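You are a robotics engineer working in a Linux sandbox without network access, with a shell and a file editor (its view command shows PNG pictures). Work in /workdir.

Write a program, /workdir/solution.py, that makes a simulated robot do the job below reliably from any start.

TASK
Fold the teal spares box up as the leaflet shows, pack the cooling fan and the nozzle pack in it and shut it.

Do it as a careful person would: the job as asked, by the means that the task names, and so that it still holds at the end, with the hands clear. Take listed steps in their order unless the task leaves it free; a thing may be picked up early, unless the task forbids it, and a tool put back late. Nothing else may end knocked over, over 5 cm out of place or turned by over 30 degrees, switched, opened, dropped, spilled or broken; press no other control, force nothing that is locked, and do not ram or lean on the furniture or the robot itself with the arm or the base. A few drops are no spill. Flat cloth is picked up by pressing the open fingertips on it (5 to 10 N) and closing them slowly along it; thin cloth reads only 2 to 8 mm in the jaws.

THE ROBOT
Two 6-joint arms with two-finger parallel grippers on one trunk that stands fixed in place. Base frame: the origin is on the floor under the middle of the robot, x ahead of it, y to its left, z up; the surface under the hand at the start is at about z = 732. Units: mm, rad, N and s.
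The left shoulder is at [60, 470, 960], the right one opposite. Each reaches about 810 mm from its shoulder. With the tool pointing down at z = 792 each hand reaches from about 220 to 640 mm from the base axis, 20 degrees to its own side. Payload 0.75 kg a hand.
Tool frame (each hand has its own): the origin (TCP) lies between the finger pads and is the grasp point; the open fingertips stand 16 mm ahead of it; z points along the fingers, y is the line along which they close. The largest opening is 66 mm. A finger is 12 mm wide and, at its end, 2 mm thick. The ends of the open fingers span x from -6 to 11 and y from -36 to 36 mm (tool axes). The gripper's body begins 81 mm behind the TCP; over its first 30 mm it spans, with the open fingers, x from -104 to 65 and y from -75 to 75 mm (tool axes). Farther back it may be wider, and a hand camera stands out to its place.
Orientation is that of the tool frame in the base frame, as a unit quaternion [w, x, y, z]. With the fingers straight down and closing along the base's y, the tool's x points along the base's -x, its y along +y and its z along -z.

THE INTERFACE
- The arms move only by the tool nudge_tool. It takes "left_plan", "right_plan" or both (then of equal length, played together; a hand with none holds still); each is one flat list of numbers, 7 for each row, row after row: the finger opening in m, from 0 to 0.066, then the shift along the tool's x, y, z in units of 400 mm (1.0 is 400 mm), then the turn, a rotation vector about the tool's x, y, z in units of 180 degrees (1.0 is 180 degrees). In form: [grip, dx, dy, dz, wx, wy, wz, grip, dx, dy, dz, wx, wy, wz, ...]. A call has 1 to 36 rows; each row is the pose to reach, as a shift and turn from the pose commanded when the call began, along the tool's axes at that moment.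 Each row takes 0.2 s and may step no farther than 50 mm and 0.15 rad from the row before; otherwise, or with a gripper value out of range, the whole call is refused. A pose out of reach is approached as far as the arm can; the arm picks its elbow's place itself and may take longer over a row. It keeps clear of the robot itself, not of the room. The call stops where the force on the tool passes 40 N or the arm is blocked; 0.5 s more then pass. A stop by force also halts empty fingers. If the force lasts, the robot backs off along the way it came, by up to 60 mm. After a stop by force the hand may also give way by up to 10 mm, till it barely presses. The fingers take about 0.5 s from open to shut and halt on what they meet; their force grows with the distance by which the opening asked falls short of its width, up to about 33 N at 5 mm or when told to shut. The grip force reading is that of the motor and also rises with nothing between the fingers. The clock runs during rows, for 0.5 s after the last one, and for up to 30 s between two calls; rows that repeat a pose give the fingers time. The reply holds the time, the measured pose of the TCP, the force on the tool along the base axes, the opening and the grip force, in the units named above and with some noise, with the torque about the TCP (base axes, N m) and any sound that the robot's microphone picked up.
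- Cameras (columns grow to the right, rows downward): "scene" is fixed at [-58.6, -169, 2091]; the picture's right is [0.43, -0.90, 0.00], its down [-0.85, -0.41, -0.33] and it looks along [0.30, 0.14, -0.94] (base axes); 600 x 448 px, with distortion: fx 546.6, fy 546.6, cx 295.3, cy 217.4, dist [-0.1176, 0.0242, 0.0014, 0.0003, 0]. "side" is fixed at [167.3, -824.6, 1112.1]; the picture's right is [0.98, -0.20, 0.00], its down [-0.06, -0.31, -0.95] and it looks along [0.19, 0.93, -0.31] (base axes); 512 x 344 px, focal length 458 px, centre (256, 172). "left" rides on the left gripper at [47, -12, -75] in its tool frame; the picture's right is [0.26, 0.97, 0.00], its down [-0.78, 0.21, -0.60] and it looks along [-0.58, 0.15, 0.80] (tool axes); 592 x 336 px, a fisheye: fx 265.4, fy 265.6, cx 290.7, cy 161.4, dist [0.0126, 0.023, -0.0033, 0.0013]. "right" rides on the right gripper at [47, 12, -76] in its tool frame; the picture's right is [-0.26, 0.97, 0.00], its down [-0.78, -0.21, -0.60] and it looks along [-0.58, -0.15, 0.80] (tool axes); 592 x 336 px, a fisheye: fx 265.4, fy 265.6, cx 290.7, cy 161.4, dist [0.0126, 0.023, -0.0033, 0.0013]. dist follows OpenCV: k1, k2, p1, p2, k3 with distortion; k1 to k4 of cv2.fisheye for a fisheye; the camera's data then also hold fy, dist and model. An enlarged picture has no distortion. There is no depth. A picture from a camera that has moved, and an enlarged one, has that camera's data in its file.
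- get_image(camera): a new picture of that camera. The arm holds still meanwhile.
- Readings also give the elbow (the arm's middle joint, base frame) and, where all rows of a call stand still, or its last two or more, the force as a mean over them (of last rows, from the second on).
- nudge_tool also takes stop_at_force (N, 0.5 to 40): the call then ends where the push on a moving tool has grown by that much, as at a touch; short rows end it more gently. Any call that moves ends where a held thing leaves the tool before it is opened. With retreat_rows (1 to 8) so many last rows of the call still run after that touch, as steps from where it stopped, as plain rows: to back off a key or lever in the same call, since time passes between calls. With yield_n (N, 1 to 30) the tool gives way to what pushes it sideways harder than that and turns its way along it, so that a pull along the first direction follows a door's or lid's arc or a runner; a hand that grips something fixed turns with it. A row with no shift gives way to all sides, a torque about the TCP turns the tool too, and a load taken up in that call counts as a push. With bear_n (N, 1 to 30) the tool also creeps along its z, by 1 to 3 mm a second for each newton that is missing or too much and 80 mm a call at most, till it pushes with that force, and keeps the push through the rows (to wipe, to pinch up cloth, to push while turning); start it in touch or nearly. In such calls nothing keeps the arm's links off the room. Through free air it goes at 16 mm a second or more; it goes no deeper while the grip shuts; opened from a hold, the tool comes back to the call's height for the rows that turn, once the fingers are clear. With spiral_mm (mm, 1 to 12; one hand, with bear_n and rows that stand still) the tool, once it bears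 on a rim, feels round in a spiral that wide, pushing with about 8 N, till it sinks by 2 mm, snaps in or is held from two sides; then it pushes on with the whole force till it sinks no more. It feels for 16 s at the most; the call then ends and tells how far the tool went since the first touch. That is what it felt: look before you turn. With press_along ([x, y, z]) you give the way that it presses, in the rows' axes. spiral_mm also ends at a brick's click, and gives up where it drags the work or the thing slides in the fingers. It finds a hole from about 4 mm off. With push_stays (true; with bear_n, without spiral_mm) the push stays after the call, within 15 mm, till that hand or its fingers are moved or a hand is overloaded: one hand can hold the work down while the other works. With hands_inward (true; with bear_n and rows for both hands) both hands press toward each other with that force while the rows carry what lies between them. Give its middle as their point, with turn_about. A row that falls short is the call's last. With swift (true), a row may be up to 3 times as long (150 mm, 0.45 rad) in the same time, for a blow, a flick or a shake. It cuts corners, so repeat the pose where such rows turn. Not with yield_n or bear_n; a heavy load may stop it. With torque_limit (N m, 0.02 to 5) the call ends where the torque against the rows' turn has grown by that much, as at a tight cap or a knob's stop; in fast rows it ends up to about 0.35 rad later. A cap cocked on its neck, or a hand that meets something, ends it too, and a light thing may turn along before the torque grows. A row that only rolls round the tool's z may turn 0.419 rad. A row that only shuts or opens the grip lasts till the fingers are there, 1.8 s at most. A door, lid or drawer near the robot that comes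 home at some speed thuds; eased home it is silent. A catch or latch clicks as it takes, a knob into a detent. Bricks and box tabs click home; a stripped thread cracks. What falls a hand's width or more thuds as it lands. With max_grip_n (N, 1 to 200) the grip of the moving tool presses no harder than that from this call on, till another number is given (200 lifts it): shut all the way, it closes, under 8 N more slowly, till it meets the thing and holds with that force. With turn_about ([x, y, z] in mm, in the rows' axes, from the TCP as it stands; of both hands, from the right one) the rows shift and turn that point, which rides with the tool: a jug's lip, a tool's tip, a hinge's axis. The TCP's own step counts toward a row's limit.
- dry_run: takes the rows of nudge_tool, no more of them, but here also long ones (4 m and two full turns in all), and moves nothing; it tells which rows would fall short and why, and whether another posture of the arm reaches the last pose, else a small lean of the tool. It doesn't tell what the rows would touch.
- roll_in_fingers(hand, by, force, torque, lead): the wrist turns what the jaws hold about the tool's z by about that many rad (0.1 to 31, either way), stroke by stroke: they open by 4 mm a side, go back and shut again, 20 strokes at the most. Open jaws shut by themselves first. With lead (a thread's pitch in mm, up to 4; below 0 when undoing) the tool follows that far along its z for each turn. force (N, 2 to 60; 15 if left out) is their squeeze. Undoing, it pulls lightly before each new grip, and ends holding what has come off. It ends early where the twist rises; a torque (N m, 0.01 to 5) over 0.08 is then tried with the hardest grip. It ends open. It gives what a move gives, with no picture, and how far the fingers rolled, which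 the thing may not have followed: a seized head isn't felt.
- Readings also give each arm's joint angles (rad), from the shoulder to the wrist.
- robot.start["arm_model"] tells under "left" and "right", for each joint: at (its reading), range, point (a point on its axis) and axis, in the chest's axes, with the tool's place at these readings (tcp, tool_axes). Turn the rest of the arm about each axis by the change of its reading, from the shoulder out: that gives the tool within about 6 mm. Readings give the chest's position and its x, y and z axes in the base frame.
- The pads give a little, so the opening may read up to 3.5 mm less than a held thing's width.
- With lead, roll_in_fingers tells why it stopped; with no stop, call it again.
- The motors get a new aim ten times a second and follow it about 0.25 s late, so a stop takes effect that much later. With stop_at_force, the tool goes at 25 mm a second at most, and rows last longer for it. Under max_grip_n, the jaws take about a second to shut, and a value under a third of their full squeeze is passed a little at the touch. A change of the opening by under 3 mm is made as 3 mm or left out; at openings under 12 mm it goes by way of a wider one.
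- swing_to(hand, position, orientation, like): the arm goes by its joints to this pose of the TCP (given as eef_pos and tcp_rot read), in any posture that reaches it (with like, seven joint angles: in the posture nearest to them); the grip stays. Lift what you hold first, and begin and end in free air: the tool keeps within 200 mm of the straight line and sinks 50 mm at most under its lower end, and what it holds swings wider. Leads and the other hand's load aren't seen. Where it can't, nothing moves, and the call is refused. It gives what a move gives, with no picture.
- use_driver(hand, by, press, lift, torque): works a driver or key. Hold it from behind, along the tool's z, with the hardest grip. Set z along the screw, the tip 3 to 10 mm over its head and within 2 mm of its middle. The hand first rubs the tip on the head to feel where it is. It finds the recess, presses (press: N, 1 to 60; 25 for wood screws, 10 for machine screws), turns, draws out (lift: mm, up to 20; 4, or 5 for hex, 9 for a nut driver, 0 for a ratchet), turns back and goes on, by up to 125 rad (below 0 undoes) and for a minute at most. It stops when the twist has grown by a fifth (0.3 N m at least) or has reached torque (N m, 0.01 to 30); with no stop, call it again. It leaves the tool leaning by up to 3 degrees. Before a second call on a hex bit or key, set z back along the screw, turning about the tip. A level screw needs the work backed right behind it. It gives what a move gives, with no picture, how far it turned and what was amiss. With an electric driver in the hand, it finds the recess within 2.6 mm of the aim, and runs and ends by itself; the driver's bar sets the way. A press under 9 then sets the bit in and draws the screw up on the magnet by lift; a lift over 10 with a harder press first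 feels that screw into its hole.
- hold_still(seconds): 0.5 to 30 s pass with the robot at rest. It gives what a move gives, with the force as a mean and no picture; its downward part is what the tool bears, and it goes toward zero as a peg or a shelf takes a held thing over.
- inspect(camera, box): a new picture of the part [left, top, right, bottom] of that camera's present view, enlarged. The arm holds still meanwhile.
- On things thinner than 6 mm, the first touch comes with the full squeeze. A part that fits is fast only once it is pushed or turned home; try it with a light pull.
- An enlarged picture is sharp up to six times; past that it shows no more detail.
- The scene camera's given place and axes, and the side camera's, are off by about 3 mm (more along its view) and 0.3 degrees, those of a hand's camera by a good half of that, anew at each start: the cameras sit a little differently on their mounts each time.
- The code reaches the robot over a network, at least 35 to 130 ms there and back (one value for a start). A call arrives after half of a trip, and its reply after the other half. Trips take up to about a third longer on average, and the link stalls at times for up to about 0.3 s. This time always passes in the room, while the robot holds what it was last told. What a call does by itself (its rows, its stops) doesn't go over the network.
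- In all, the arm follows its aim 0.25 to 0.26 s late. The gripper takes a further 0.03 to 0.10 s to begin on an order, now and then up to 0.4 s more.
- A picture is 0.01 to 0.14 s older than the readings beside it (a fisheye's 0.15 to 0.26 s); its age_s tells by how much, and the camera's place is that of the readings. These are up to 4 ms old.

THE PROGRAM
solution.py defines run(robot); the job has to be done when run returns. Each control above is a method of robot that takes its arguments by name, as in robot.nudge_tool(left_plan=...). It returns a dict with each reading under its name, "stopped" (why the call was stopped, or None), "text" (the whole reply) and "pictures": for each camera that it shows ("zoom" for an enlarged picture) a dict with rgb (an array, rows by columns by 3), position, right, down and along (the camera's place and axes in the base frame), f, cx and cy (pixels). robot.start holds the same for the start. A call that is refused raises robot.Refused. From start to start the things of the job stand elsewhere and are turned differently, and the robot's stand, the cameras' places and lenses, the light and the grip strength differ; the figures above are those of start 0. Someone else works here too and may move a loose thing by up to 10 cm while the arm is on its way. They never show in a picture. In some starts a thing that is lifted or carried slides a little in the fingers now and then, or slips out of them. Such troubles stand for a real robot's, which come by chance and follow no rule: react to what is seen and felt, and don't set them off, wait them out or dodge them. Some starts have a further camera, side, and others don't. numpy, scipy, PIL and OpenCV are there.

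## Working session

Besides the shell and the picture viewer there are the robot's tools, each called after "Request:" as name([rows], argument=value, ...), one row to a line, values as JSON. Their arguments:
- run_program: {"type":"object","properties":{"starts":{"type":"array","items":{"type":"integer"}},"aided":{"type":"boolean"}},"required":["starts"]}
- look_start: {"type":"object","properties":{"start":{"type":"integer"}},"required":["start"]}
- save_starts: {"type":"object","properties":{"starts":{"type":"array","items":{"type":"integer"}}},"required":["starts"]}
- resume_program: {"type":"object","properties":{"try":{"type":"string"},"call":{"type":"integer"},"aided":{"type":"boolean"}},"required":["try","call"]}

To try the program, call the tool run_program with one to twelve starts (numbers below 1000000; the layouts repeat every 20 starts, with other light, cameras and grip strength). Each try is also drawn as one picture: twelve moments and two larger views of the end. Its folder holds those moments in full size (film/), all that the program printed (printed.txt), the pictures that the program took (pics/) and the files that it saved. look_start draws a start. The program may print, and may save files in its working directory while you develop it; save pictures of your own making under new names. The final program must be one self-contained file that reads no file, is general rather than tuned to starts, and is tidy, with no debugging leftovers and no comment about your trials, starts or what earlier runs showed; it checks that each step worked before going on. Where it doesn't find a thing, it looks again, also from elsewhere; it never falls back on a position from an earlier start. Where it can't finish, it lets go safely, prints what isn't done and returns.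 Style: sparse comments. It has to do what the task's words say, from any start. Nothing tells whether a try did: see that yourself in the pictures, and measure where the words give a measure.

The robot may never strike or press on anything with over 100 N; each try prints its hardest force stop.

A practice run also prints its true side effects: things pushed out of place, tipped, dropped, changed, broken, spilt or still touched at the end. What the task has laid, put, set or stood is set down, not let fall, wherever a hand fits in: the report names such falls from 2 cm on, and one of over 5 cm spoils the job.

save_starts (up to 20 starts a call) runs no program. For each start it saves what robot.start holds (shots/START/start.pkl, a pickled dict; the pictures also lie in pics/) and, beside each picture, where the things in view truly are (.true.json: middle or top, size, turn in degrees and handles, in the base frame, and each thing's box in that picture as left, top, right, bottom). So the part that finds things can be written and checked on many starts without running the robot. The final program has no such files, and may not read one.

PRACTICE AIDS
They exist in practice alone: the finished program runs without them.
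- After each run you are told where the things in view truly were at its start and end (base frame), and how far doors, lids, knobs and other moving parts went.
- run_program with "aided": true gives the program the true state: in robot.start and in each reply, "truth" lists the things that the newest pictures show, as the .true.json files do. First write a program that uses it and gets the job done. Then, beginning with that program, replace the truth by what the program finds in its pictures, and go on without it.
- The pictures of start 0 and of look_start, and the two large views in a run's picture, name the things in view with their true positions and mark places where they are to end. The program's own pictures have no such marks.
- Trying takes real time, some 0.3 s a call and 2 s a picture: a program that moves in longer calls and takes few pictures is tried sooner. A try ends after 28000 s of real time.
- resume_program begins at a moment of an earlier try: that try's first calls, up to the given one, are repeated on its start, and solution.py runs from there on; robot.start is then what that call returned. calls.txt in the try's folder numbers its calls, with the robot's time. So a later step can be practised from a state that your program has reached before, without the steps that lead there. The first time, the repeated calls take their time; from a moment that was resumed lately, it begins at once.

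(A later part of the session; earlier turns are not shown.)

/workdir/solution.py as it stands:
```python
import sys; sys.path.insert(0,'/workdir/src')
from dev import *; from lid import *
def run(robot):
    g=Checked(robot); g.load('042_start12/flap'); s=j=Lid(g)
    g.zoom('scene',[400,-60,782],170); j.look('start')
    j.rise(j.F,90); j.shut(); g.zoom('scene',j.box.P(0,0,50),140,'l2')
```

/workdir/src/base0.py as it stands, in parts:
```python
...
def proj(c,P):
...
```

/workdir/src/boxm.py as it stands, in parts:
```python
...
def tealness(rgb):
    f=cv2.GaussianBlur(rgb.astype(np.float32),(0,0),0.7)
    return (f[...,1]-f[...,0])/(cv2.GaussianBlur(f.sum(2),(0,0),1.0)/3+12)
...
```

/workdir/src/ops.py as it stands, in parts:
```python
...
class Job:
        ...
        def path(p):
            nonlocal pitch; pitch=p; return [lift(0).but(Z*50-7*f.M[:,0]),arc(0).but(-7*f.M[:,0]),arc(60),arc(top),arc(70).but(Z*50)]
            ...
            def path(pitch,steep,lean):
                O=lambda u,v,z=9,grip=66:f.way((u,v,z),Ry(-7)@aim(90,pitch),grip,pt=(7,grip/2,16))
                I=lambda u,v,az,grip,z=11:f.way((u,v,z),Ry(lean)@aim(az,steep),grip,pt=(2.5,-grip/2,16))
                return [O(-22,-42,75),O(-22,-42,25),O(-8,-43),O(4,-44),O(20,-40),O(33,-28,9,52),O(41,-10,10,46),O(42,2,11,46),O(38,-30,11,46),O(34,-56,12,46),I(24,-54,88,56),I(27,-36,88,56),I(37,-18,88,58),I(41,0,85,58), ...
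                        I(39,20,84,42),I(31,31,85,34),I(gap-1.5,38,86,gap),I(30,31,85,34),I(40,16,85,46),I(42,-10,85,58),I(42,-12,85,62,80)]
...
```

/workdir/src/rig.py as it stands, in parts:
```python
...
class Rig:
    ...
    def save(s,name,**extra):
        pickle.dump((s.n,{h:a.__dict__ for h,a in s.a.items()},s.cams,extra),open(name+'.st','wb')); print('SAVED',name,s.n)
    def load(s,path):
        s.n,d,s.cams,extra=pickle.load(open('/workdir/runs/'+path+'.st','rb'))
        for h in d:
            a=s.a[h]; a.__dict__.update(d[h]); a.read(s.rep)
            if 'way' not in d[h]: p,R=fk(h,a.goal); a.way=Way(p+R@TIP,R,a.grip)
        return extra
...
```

View /workdir/v/a.png

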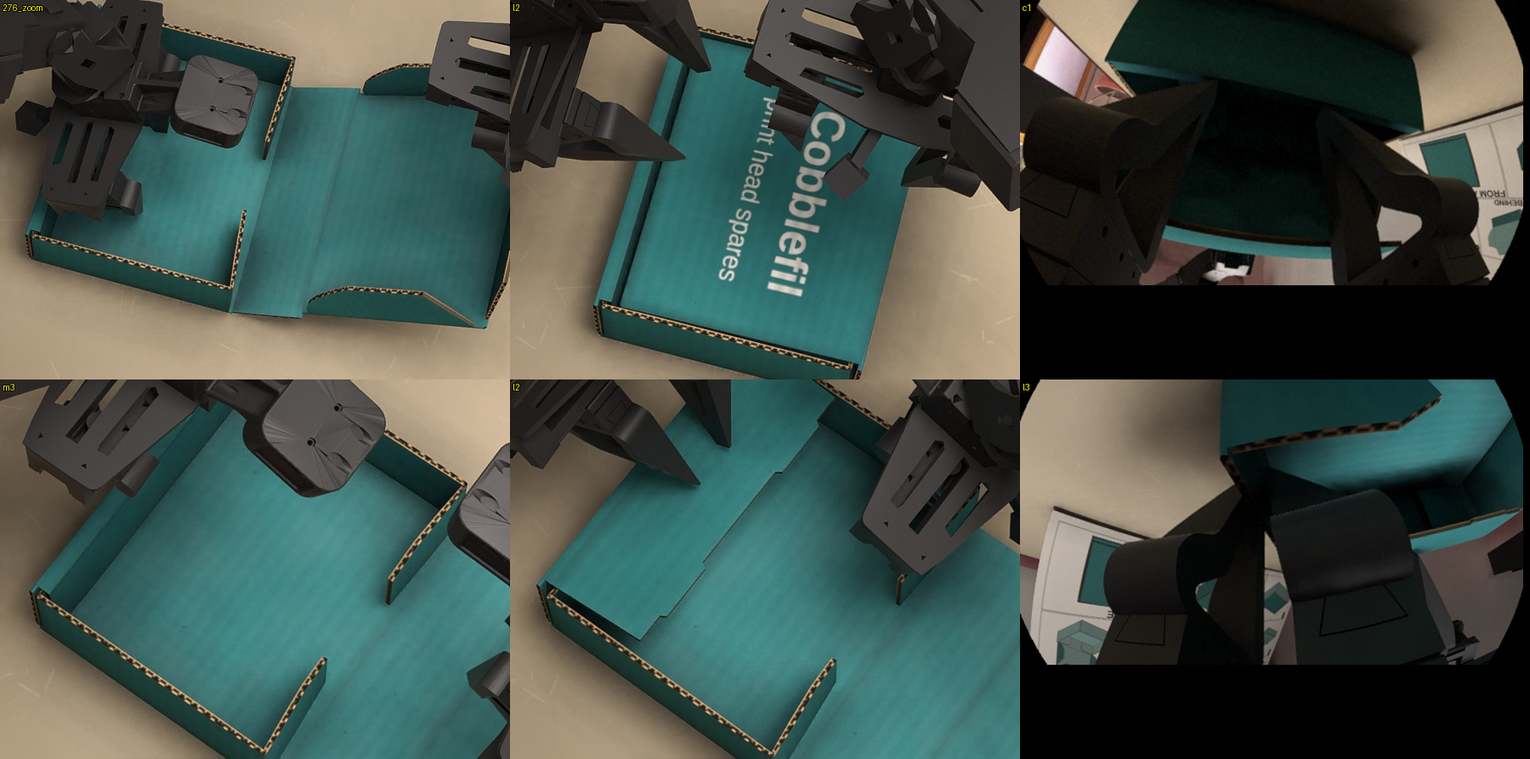

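```bash
cd /workdir && grep -h "NOTE" runs/*/printed.txt | sed 's/NOTE [0-9]* //' | cut -c1-420 | sort | uniq -c | sort -rn | head -20; cat > /tmp/l2.py <<'E'
import sys,json,glob; sys.path.insert(0,'/workdir/src')
from boxm import *
for k in range(20):
    st=pickle.load(open(f'shots/{k}/start.pkl','rb')); tr={}
    for f in glob.glob(f'shots/{k}/pics/*.true.json'):
        d=json.load(open(f)); d=d if isinstance(d,list) else d.get('things',d)
        for t in d: tr[t['name']]=t
    print(k,st['chest position'],tr['cooling fan']['foot_top_z'],st['pictures']['scene']['rgb'].shape,st['pictures']['scene'].get('model'),round(st['pictures']['scene']['f']),st['pictures']['left']['rgb'].shape,st['pictures']['left'].get('model'),end=' | ' if k%2==0 else '\n')
print(st.keys()); print({k:v for k,v in st['pictures']['left'].items() if k!='rgb'}); print(st['text'][:1500])
p=pickle.load(open('runs/043_start12/l2.pkl','rb'))[0]; print({k:v for k,v in p.items() if k!='rgb'},p['rgb'].shape)
E
python3 /tmp/l2.py; cat runs/016_start12/solution.py runs/021_start12/solution.py runs/025_start12/solution.py | cut -c1-260
```

```text
      3 ['stopped in row 3 (left hand): the held thing left the tool; the commanded pose is now the measured one']
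      2 ['stopped in row 6 (left hand): the held thing left the tool; the commanded pose is now the measured one']
      2 ['stopped in row 4 (left hand): the held thing left the tool; the commanded pose is now the measured one']
      2 ["right hand out of reach, approached as far as the arm can: row 5 (row 5: the arm would meet the robot's body; short by 8.0 mm and 0.0 rad)"]
      1 ['stopped in row 5 (left hand): the held thing left the tool; the commanded pose is now the measured one']
      1 ['heard: click, click']
      1 ["right hand out of reach, approached as far as the arm can: row 8 (row 8: the arm would meet the robot's body; short by 4.0 mm and 0.0 rad)"]
      1 ["right hand out of reach, approached as far as the arm can: row 7 (row 7: the arm would meet the robot's body; short by 8.0 mm and 0.0 rad)"]
      1 ["right hand out of reach, approached as far as the arm can: row 7 (row 7: the arm would meet the robot's body; short by 6.0 mm and 0.0 rad)"]
0 [0.1, 0.1, 960.1] [732.0, 752.0] (448, 600, 3) radial 547 (336, 592, 3) fisheye | 1 [-0.1, 0.2, 960.0] [732.0, 752.0] (448, 600, 3) radial 452 (336, 592, 3) fisheye
2 [-0.1, -0.2, 960.1] [732.0, 752.0] (448, 600, 3) radial 405 (336, 592, 3) fisheye | 3 [-0.2, -0.0, 960.1] [732.0, 752.0] (448, 600, 3) radial 547 (336, 592, 3) fisheye
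4 [-0.1, 0.0, 960.0] [732.0, 752.0] (448, 600, 3) radial 465 (336, 592, 3) fisheye | 5 [-0.0, -0.1, 959.9] [732.0, 752.0] (448, 600, 3) radial 532 (336, 592, 3) fisheye
6 [-0.0, 0.1, 959.8] [732.0, 752.0] (448, 600, 3) radial 496 (336, 592, 3) fisheye | 7 [-0.2, -0.0, 960.1] [732.0, 752.0] (448, 600, 3) radial 372 (336, 592, 3) fisheye
8 [-0.1, -0.2, 960.0] [732.0, 752.0] (448, 600, 3) radial 530 (336, 592, 3) fisheye | 9 [-0.0, -0.0, 960.0] [732.0, 752.0] (448, 600, 3) radial 354 (336, 592, 3) fisheye
10 [-0.0, 0.0, 960.1] [732.0, 752.0] (448, 600, 3) radial 470 (336, 592, 3) fisheye | 11 [0.0, 0.1, 960.0] [732.0, 752.0] (448, 600, 3) radial 325 (336, 592, 3) fisheye
12 [0.1, -0.0, 960.0] [732.0, 752.0] (448, 600, 3) radial 547 (336, 592, 3) fisheye | 13 [0.0, -0.1, 960.0] [732.0, 752.0] (448, 600, 3) radial 371 (336, 592, 3) fisheye
14 [0.0, -0.0, 960.0] [732.0, 752.0] (448, 600, 3) radial 382 (336, 592, 3) fisheye | 15 [0.1, -0.0, 960.2] [732.0, 752.0] (448, 600, 3) radial 358 (336, 592, 3) fisheye
16 [-0.1, 0.1, 959.8] [732.0, 752.0] (448, 600, 3) radial 301 (336, 592, 3) fisheye | 17 [0.1, 0.2, 960.1] [732.0, 752.0] (448, 600, 3) radial 543 (336, 592, 3) fisheye
18 [0.0, -0.0, 959.9] [732.0, 752.0] (448, 600, 3) radial 458 (336, 592, 3) fisheye | 19 [0.1, -0.1, 960.0] [732.0, 752.0] (448, 600, 3) radial 526 (336, 592, 3) fisheye
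dict_keys(['stopped', 'text', 'clock', 'left_eef_pos', 'left_tcp_rot', 'left_force', 'left_moment', 'left_width', 'left_gripper_force', 'left_joint angles', 'left_elbow', 'right_eef_pos', 'right_tcp_rot', 'right_force', 'right_moment', 'right_width', 'right_gripper_force', 'right_joint angles', 'right_elbow', 'chest position', 'chest axes', 'pictures', 'arm_model'])
{'position': array([ 288.5,  238.5, 1137.1]), 'right': array([-0.3,  1. ,  0. ]), 'down': array([0.8, 0.2, 0.6]), 'along': array([ 0.6,  0.2, -0.8]), 'f': 265.4, 'cx': 290.7, 'cy': 161.4, 'fy': 265.6, 'dist': array([ 0.,  0., -0.,  0.]), 'model': 'fisheye', 'age_s': 0.235}
clock: 0.0
left_eef_pos: [335.6, 250.2, 1060.4]
left_tcp_rot: [-0.004, 0.001, 1.0, 0.003]
left_force: [-1.0, 0.7, -0.4]
left_moment: [-0.02, 0.0, 0.01]
left_width: 65.9
left_gripper_force: 0.0
left_joint angles: [0.674, -0.017, 0.0, 1.592, 0.0, 1.578, 0.67]
left_elbow: [101.9, 436.1, 1261.0]
right_eef_pos: [382.7, -632.9, 971.3]
right_tcp_rot: [-0.017, 0.001, 1.0, 0.007]
right_force: [-0.6, -0.8, -0.7]
right_moment: [-0.02, -0.04, -0.01]
right_width: 65.9
right_gripper_force: 0.0
right_joint angles: [-0.466, 0.072, 0.0, 1.782, -0.003, 1.323, -0.464]
right_elbow: [132.1, -506.1, 1255.0]
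chest position: [0.1, -0.1, 960.0]
chest axes: [[1.0, -0.0004, 0.0], [0.0004, 1.0, 0.0], [0.0, 0.0, 1.0]]
{'position': array([ -72.2,  -93.4, 2067. ]), 'right': array([ 0.3, -1. ,  0. ]), 'down': array([-0.9, -0.2, -0.4]), 'along': array([ 0.4,  0.1, -0.9]), 'f': 2947.9, 'cx': 233.7, 'cy': 160.6, 'age_s': 0.043} (447, 600, 3)
import sys; sys.path.insert(0,'/workdir/src')
from dev import *; from ops import *
def run(robot):
    g=Checked(robot); g.load('006_start12/cal'); j=Job(g)
    g.zoom('scene',[380,10,732],110); j.look('start')
    home=lambda:g.move({j.B:[j.box.way((0,100,120),aim(-90,55),66)],j.F:[j.box.way((0,-100,120),aim(100,55),66)]},speed=180)
    home(); j.drag((405,30,159),-80,160); j.look('drag'); home()
    j.fold_side('lside'); home(); j.fold_side('rside'); home(); g.save('sides')
    j.fold_ears(False,(20,15)); home(); g.zoom('side',j.box.P(0,0,30),160,'z1'); g.zoom('scene',j.box.c,110)
    j.fold_ears(True,(10,5)); home(); g.zoom('side',j.box.P(0,0,30),160,'z2'); g.zoom('scene',j.box.c,110)
    g.save('ears'); print(j.chosen)
import sys; sys.path.insert(0,'/workdir/src')
from dev import *; from ops import *
def run(robot):
    g=Checked(robot); g.load('016_start12/sides'); j=Job(g)
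    g.zoom('scene',[400,30,732],110); j.look('start')
    home=lambda:g.move({j.B:[j.box.way((0,100,120),aim(-90,55),66)],j.F:[j.box.way((0,-100,120),aim(100,55),66)]},speed=180)
    j.fold_ears(False); home(); g.zoom('side',j.box.P(0,0,30),160,'z1'); g.zoom('scene',j.box.c,110)
    j.fold_ears(True); home(); g.zoom('side',j.box.P(0,0,30),160,'z2'); g.zoom('scene',j.box.c,110)
    g.save('ears')
import sys; sys.path.insert(0,'/workdir/src')
from dev import *; from front import *
def run(robot):
    g=Checked(robot); g.load('021_start12/ears'); j=Front(g)
    g.zoom('scene',[400,30,732],110); j.look('start')
    j.raise_front(); g.zoom('side',j.box.c,160,'m4'); g.save('raised'); j.lock_front(); g.save('locked')
```

```bash
cd /workdir && cat > /tmp/l3.py <<'E'
import sys,json,glob; sys.path.insert(0,'/workdir/src')
from boxm import *
ims=[]
for k in range(20):
    st=pickle.load(open(f'shots/{k}/start.pkl','rb')); tr={}
    for f in glob.glob(f'shots/{k}/pics/*.true.json'):
        d=json.load(open(f)); d=d if isinstance(d,list) else d.get('things',d)
        for t in d: tr[t['name']]=t
    c=st['pictures']['scene']
    x,y=np.meshgrid(np.arange(900,150,-4.),np.arange(700,-600,-4.),indexing='ij'); q=proj(c,np.c_[x.ravel(),y.ravel(),0*x.ravel()+732]).reshape(*x.shape,2).astype(np.float32)
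    im=cv2.remap(c['rgb'],q[...,0],q[...,1],cv2.INTER_LINEAR)
    o=[]
    for cam in ('scene','left','right'):
        rgb=st['pictures'][cam]['rgb'] if cam!='scene' else im
        t=tealness(rgb); f=rgb.astype(float); warm=(f[...,0]-f[...,2]>0.1*f[...,1])&(f[...,1]>70)&(f[...,1]>0.72*f[...,0])
        o.append((np.median(rgb[t>0.25],0).astype(int).tolist() if (t>0.25).sum()>300 else 0,np.median(t[t>0.25]).round(2),np.median(rgb[warm],0).astype(int).tolist(),np.median(t[warm]).round(2)))
    print(k,*[' '.join(map(str,a))+' |' for a in o])
    for X in (200,300,400,500,600,700): cv2.line(im,(0,(900-X)//4),(6,(900-X)//4),(255,0,0))
    for Y in range(-500,700,100): cv2.line(im,((700-Y)//4,0),((700-Y)//4,6 if Y else 12),(255,0,0))
    cv2.line(im,(0,75),(400,75),(255,0,0)); cv2.line(im,(175,0),(175,200),(255,0,0))
    cv2.putText(im,str(k),(10,20),0,0.6,(255,255,0),2); ims.append(im)
Image.fromarray(np.vstack([np.hstack(ims[i:i+5]) for i in range(0,20,5)])).save('v/a.png')
E
python3 /tmp/l3.py 2>/dev/null
```

```text
0 [53, 105, 116] 0.51 [151, 142, 127] -0.05 | [55, 118, 127] 0.55 [134, 129, 115] -0.03 | [56, 118, 126] 0.55 [153, 147, 131] -0.03 |
1 [59, 112, 108] 0.5 [166, 149, 122] -0.12 | [59, 115, 111] 0.52 [147, 137, 127] -0.07 | [58, 114, 111] 0.53 [184, 169, 145] -0.09 |
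2 [55, 110, 108] 0.52 [142, 128, 107] -0.1 | [58, 115, 113] 0.53 [148, 135, 111] -0.09 | [62, 125, 128] 0.54 [170, 159, 137] -0.06 |
3 [66, 131, 133] 0.52 [136, 123, 110] -0.09 | [77, 156, 158] 0.54 [153, 142, 125] -0.07 | [77, 155, 158] 0.55 [214, 200, 173] -0.06 |
4 [54, 108, 107] 0.53 [137, 125, 104] -0.09 | [55, 107, 104] 0.51 [141, 127, 113] -0.1 | [65, 130, 130] 0.54 [172, 158, 134] -0.07 |
5 [64, 124, 120] 0.52 [143, 132, 109] -0.1 | [70, 136, 129] 0.53 [127, 112, 90] -0.11 | [53, 115, 120] 0.59 [133, 124, 116] -0.13 |
6 [58, 116, 127] 0.52 [136, 132, 114] -0.03 | [56, 118, 121] 0.56 [142, 136, 116] -0.04 | [78, 152, 153] 0.53 [223, 203, 175] -0.09 |
7 [50, 99, 111] 0.51 [120, 112, 103] -0.05 | [60, 123, 128] 0.54 [136, 128, 113] -0.06 | [58, 122, 127] 0.55 [170, 162, 142] -0.05 |
8 [54, 106, 103] 0.5 [148, 136, 116] -0.1 | [62, 116, 112] 0.49 [153, 137, 122] -0.13 | [79, 145, 140] 0.49 [203, 179, 150] -0.14 |
9 [57, 114, 117] 0.52 [149, 136, 116] -0.09 | [58, 115, 115] 0.52 [132, 120, 103] -0.1 | [55, 111, 114] 0.53 [156, 145, 124] -0.07 |
10 [53, 100, 98] 0.49 [132, 115, 94] -0.14 | [71, 142, 138] 0.54 [148, 138, 121] -0.08 | [65, 128, 128] 0.53 [193, 177, 151] -0.09 |
11 [54, 104, 98] 0.52 [137, 124, 101] -0.1 | [51, 102, 98] 0.53 [145, 135, 124] -0.06 | [84, 163, 157] 0.54 [218, 203, 167] -0.07 |
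12 [66, 124, 122] 0.5 [156, 142, 119] -0.12 | [66, 127, 124] 0.51 [121, 105, 85] -0.14 | [61, 119, 119] 0.52 [175, 159, 139] -0.1 |
13 [50, 101, 98] 0.53 [119, 111, 96] -0.08 | [69, 138, 136] 0.55 [150, 140, 117] -0.07 | [56, 109, 103] 0.52 [164, 148, 120] -0.11 |
14 [55, 102, 101] 0.49 [120, 113, 102] -0.05 | [71, 134, 127] 0.53 [168, 153, 133] -0.1 | [62, 119, 109] 0.52 [179, 160, 129] -0.12 |
15 [55, 109, 110] 0.52 [140, 129, 111] -0.07 | [55, 111, 112] 0.53 [132, 120, 105] -0.09 | [66, 129, 125] 0.52 [188, 170, 141] -0.09 |
16 [44, 89, 95] 0.51 [113, 108, 96] -0.05 | [57, 115, 116] 0.54 [128, 112, 102] -0.11 | [55, 110, 110] 0.52 [166, 155, 134] -0.07 |
17 [80, 151, 150] 0.5 [168, 150, 125] -0.12 | [76, 151, 155] 0.54 [128, 117, 107] -0.08 | [71, 142, 148] 0.53 [212, 196, 174] -0.07 |
18 [65, 134, 144] 0.47 [107, 107, 91] -0.0 | [68, 142, 143] 0.57 [112, 103, 90] -0.06 | [66, 133, 133] 0.54 [184, 175, 146] -0.06 |
19 [79, 153, 176] 0.54 [115, 111, 101] -0.03 | [67, 136, 145] 0.53 [100, 87, 85] -0.08 | [66, 132, 97] 0.51 [210, 182, 184] -0.16 |
```

View /workdir/v/a.png

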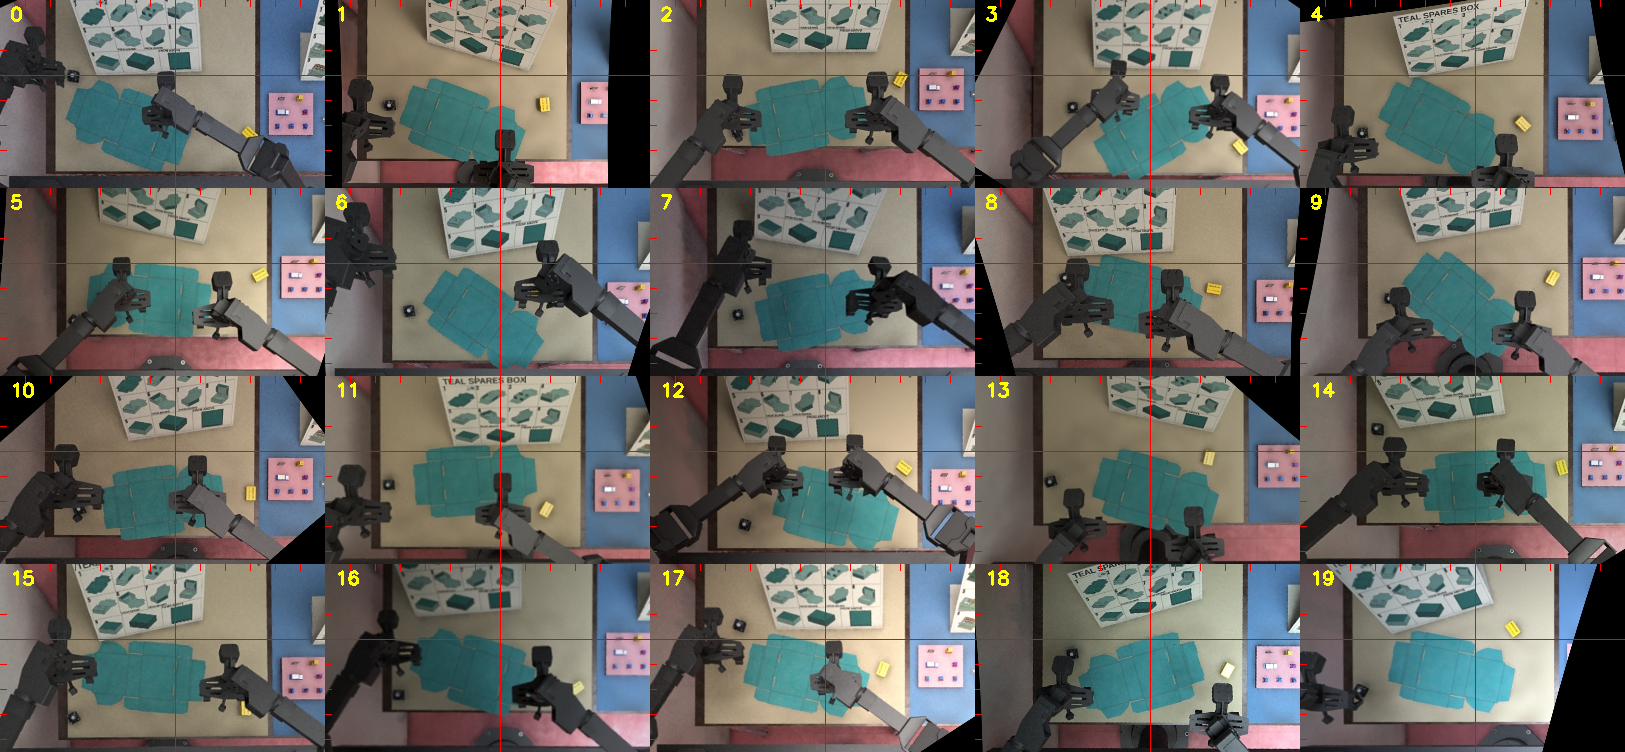

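```bash
cd /workdir && cat > /tmp/l4.py <<'E'
import sys,json,glob; sys.path.insert(0,'/workdir/src')
from boxm import *
rows={n:[] for n in ('nozzle pack','cooling fan')}
for k in range(20):
    st=pickle.load(open(f'shots/{k}/start.pkl','rb')); tr={}
    for f in glob.glob(f'shots/{k}/pics/*.true.json'):
        d=json.load(open(f)); d=d if isinstance(d,list) else d.get('things',d)
        for t in d: tr[t['name']]=t
    for n,hand in (('nozzle pack','right'),('cooling fan','left')):
        P=tr[n]['centre']; col=[]
        for cam in ('scene',hand):
            c=st['pictures'][cam]
            x,y=np.meshgrid(np.arange(60,-60,-1.5),np.arange(60,-60,-1.5),indexing='ij'); q=proj(c,np.c_[x.ravel()+P[0],y.ravel()+P[1],0*x.ravel()+750]).reshape(*x.shape,2).astype(np.float32)
            im=cv2.remap(c['rgb'],q[...,0],q[...,1],cv2.INTER_LINEAR); col.append(im)
            if cam=='scene': print(k if n[0]=='n' else '',np.median(im[33:47,33:47].reshape(-1,3),0).astype(int),np.median(np.r_[im[:8,25:55],im[-8:,25:55]].reshape(-1,3),0).astype(int),end='  ' if n[0]=='n' else '\n')
        rows[n].append(np.vstack(col))
Image.fromarray(np.vstack([np.hstack(r) for r in rows.values()])).save('v/a.png')
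E
python3 /tmp/l4.py 2>/dev/null
```

```text
0 [221 193  49] [ 99 101 110]   [67 69 77] [129 121 107]
1 [249 218  81] [186 167 137]   [55 52 53] [127 111  89]
2 [221 187  60] [164 150 123]   [34 33 34] [49 46 45]
3 [247 233 127] [117 114 113]   [60 60 62] [121 110  90]
4 [234 208 119] [156 144 118]   [54 54 55] [89 83 72]
5 [248 233 103] [215 198 163]   [41 39 37] [81 74 64]
6 [28 28 24] [49 51 48]   [77 81 86] [134 130 111]
7 [38 39 42] [146 140 127]   [39 42 49] [98 94 83]
8 [227 189  55] [160 145 117]   [42 39 38] [50 47 46]
9 [246 223 108] [179 166 141]   [40 39 40] [120 110  94]
10 [233 202  92] [176 154 128]   [48 45 45] [107  93  75]
11 [235 211 133] [153 140 109]   [66 66 64] [130 117  90]
12 [246 228  91] [218 196 163]   [52 50 51] [111  97  78]
13 [215 198 127] [145 135 109]   [53 54 54] [108  99  79]
14 [210 202  66] [180 175 144]   [47 49 49] [98 93 74]
15 [105  94  53] [111 107  94]   [64 65 67] [133 124 104]
16 [218 218 155] [156 153 135]   [35 37 39] [77 73 62]
17 [254 251 148] [243 220 185]   [83 81 83] [151 133 108]
18 [254 254 245] [188 193 171]   [29 32 34] [87 87 74]
19 [249 240  75] [209 206 191]   [26 28 33] [107 104  93]
```

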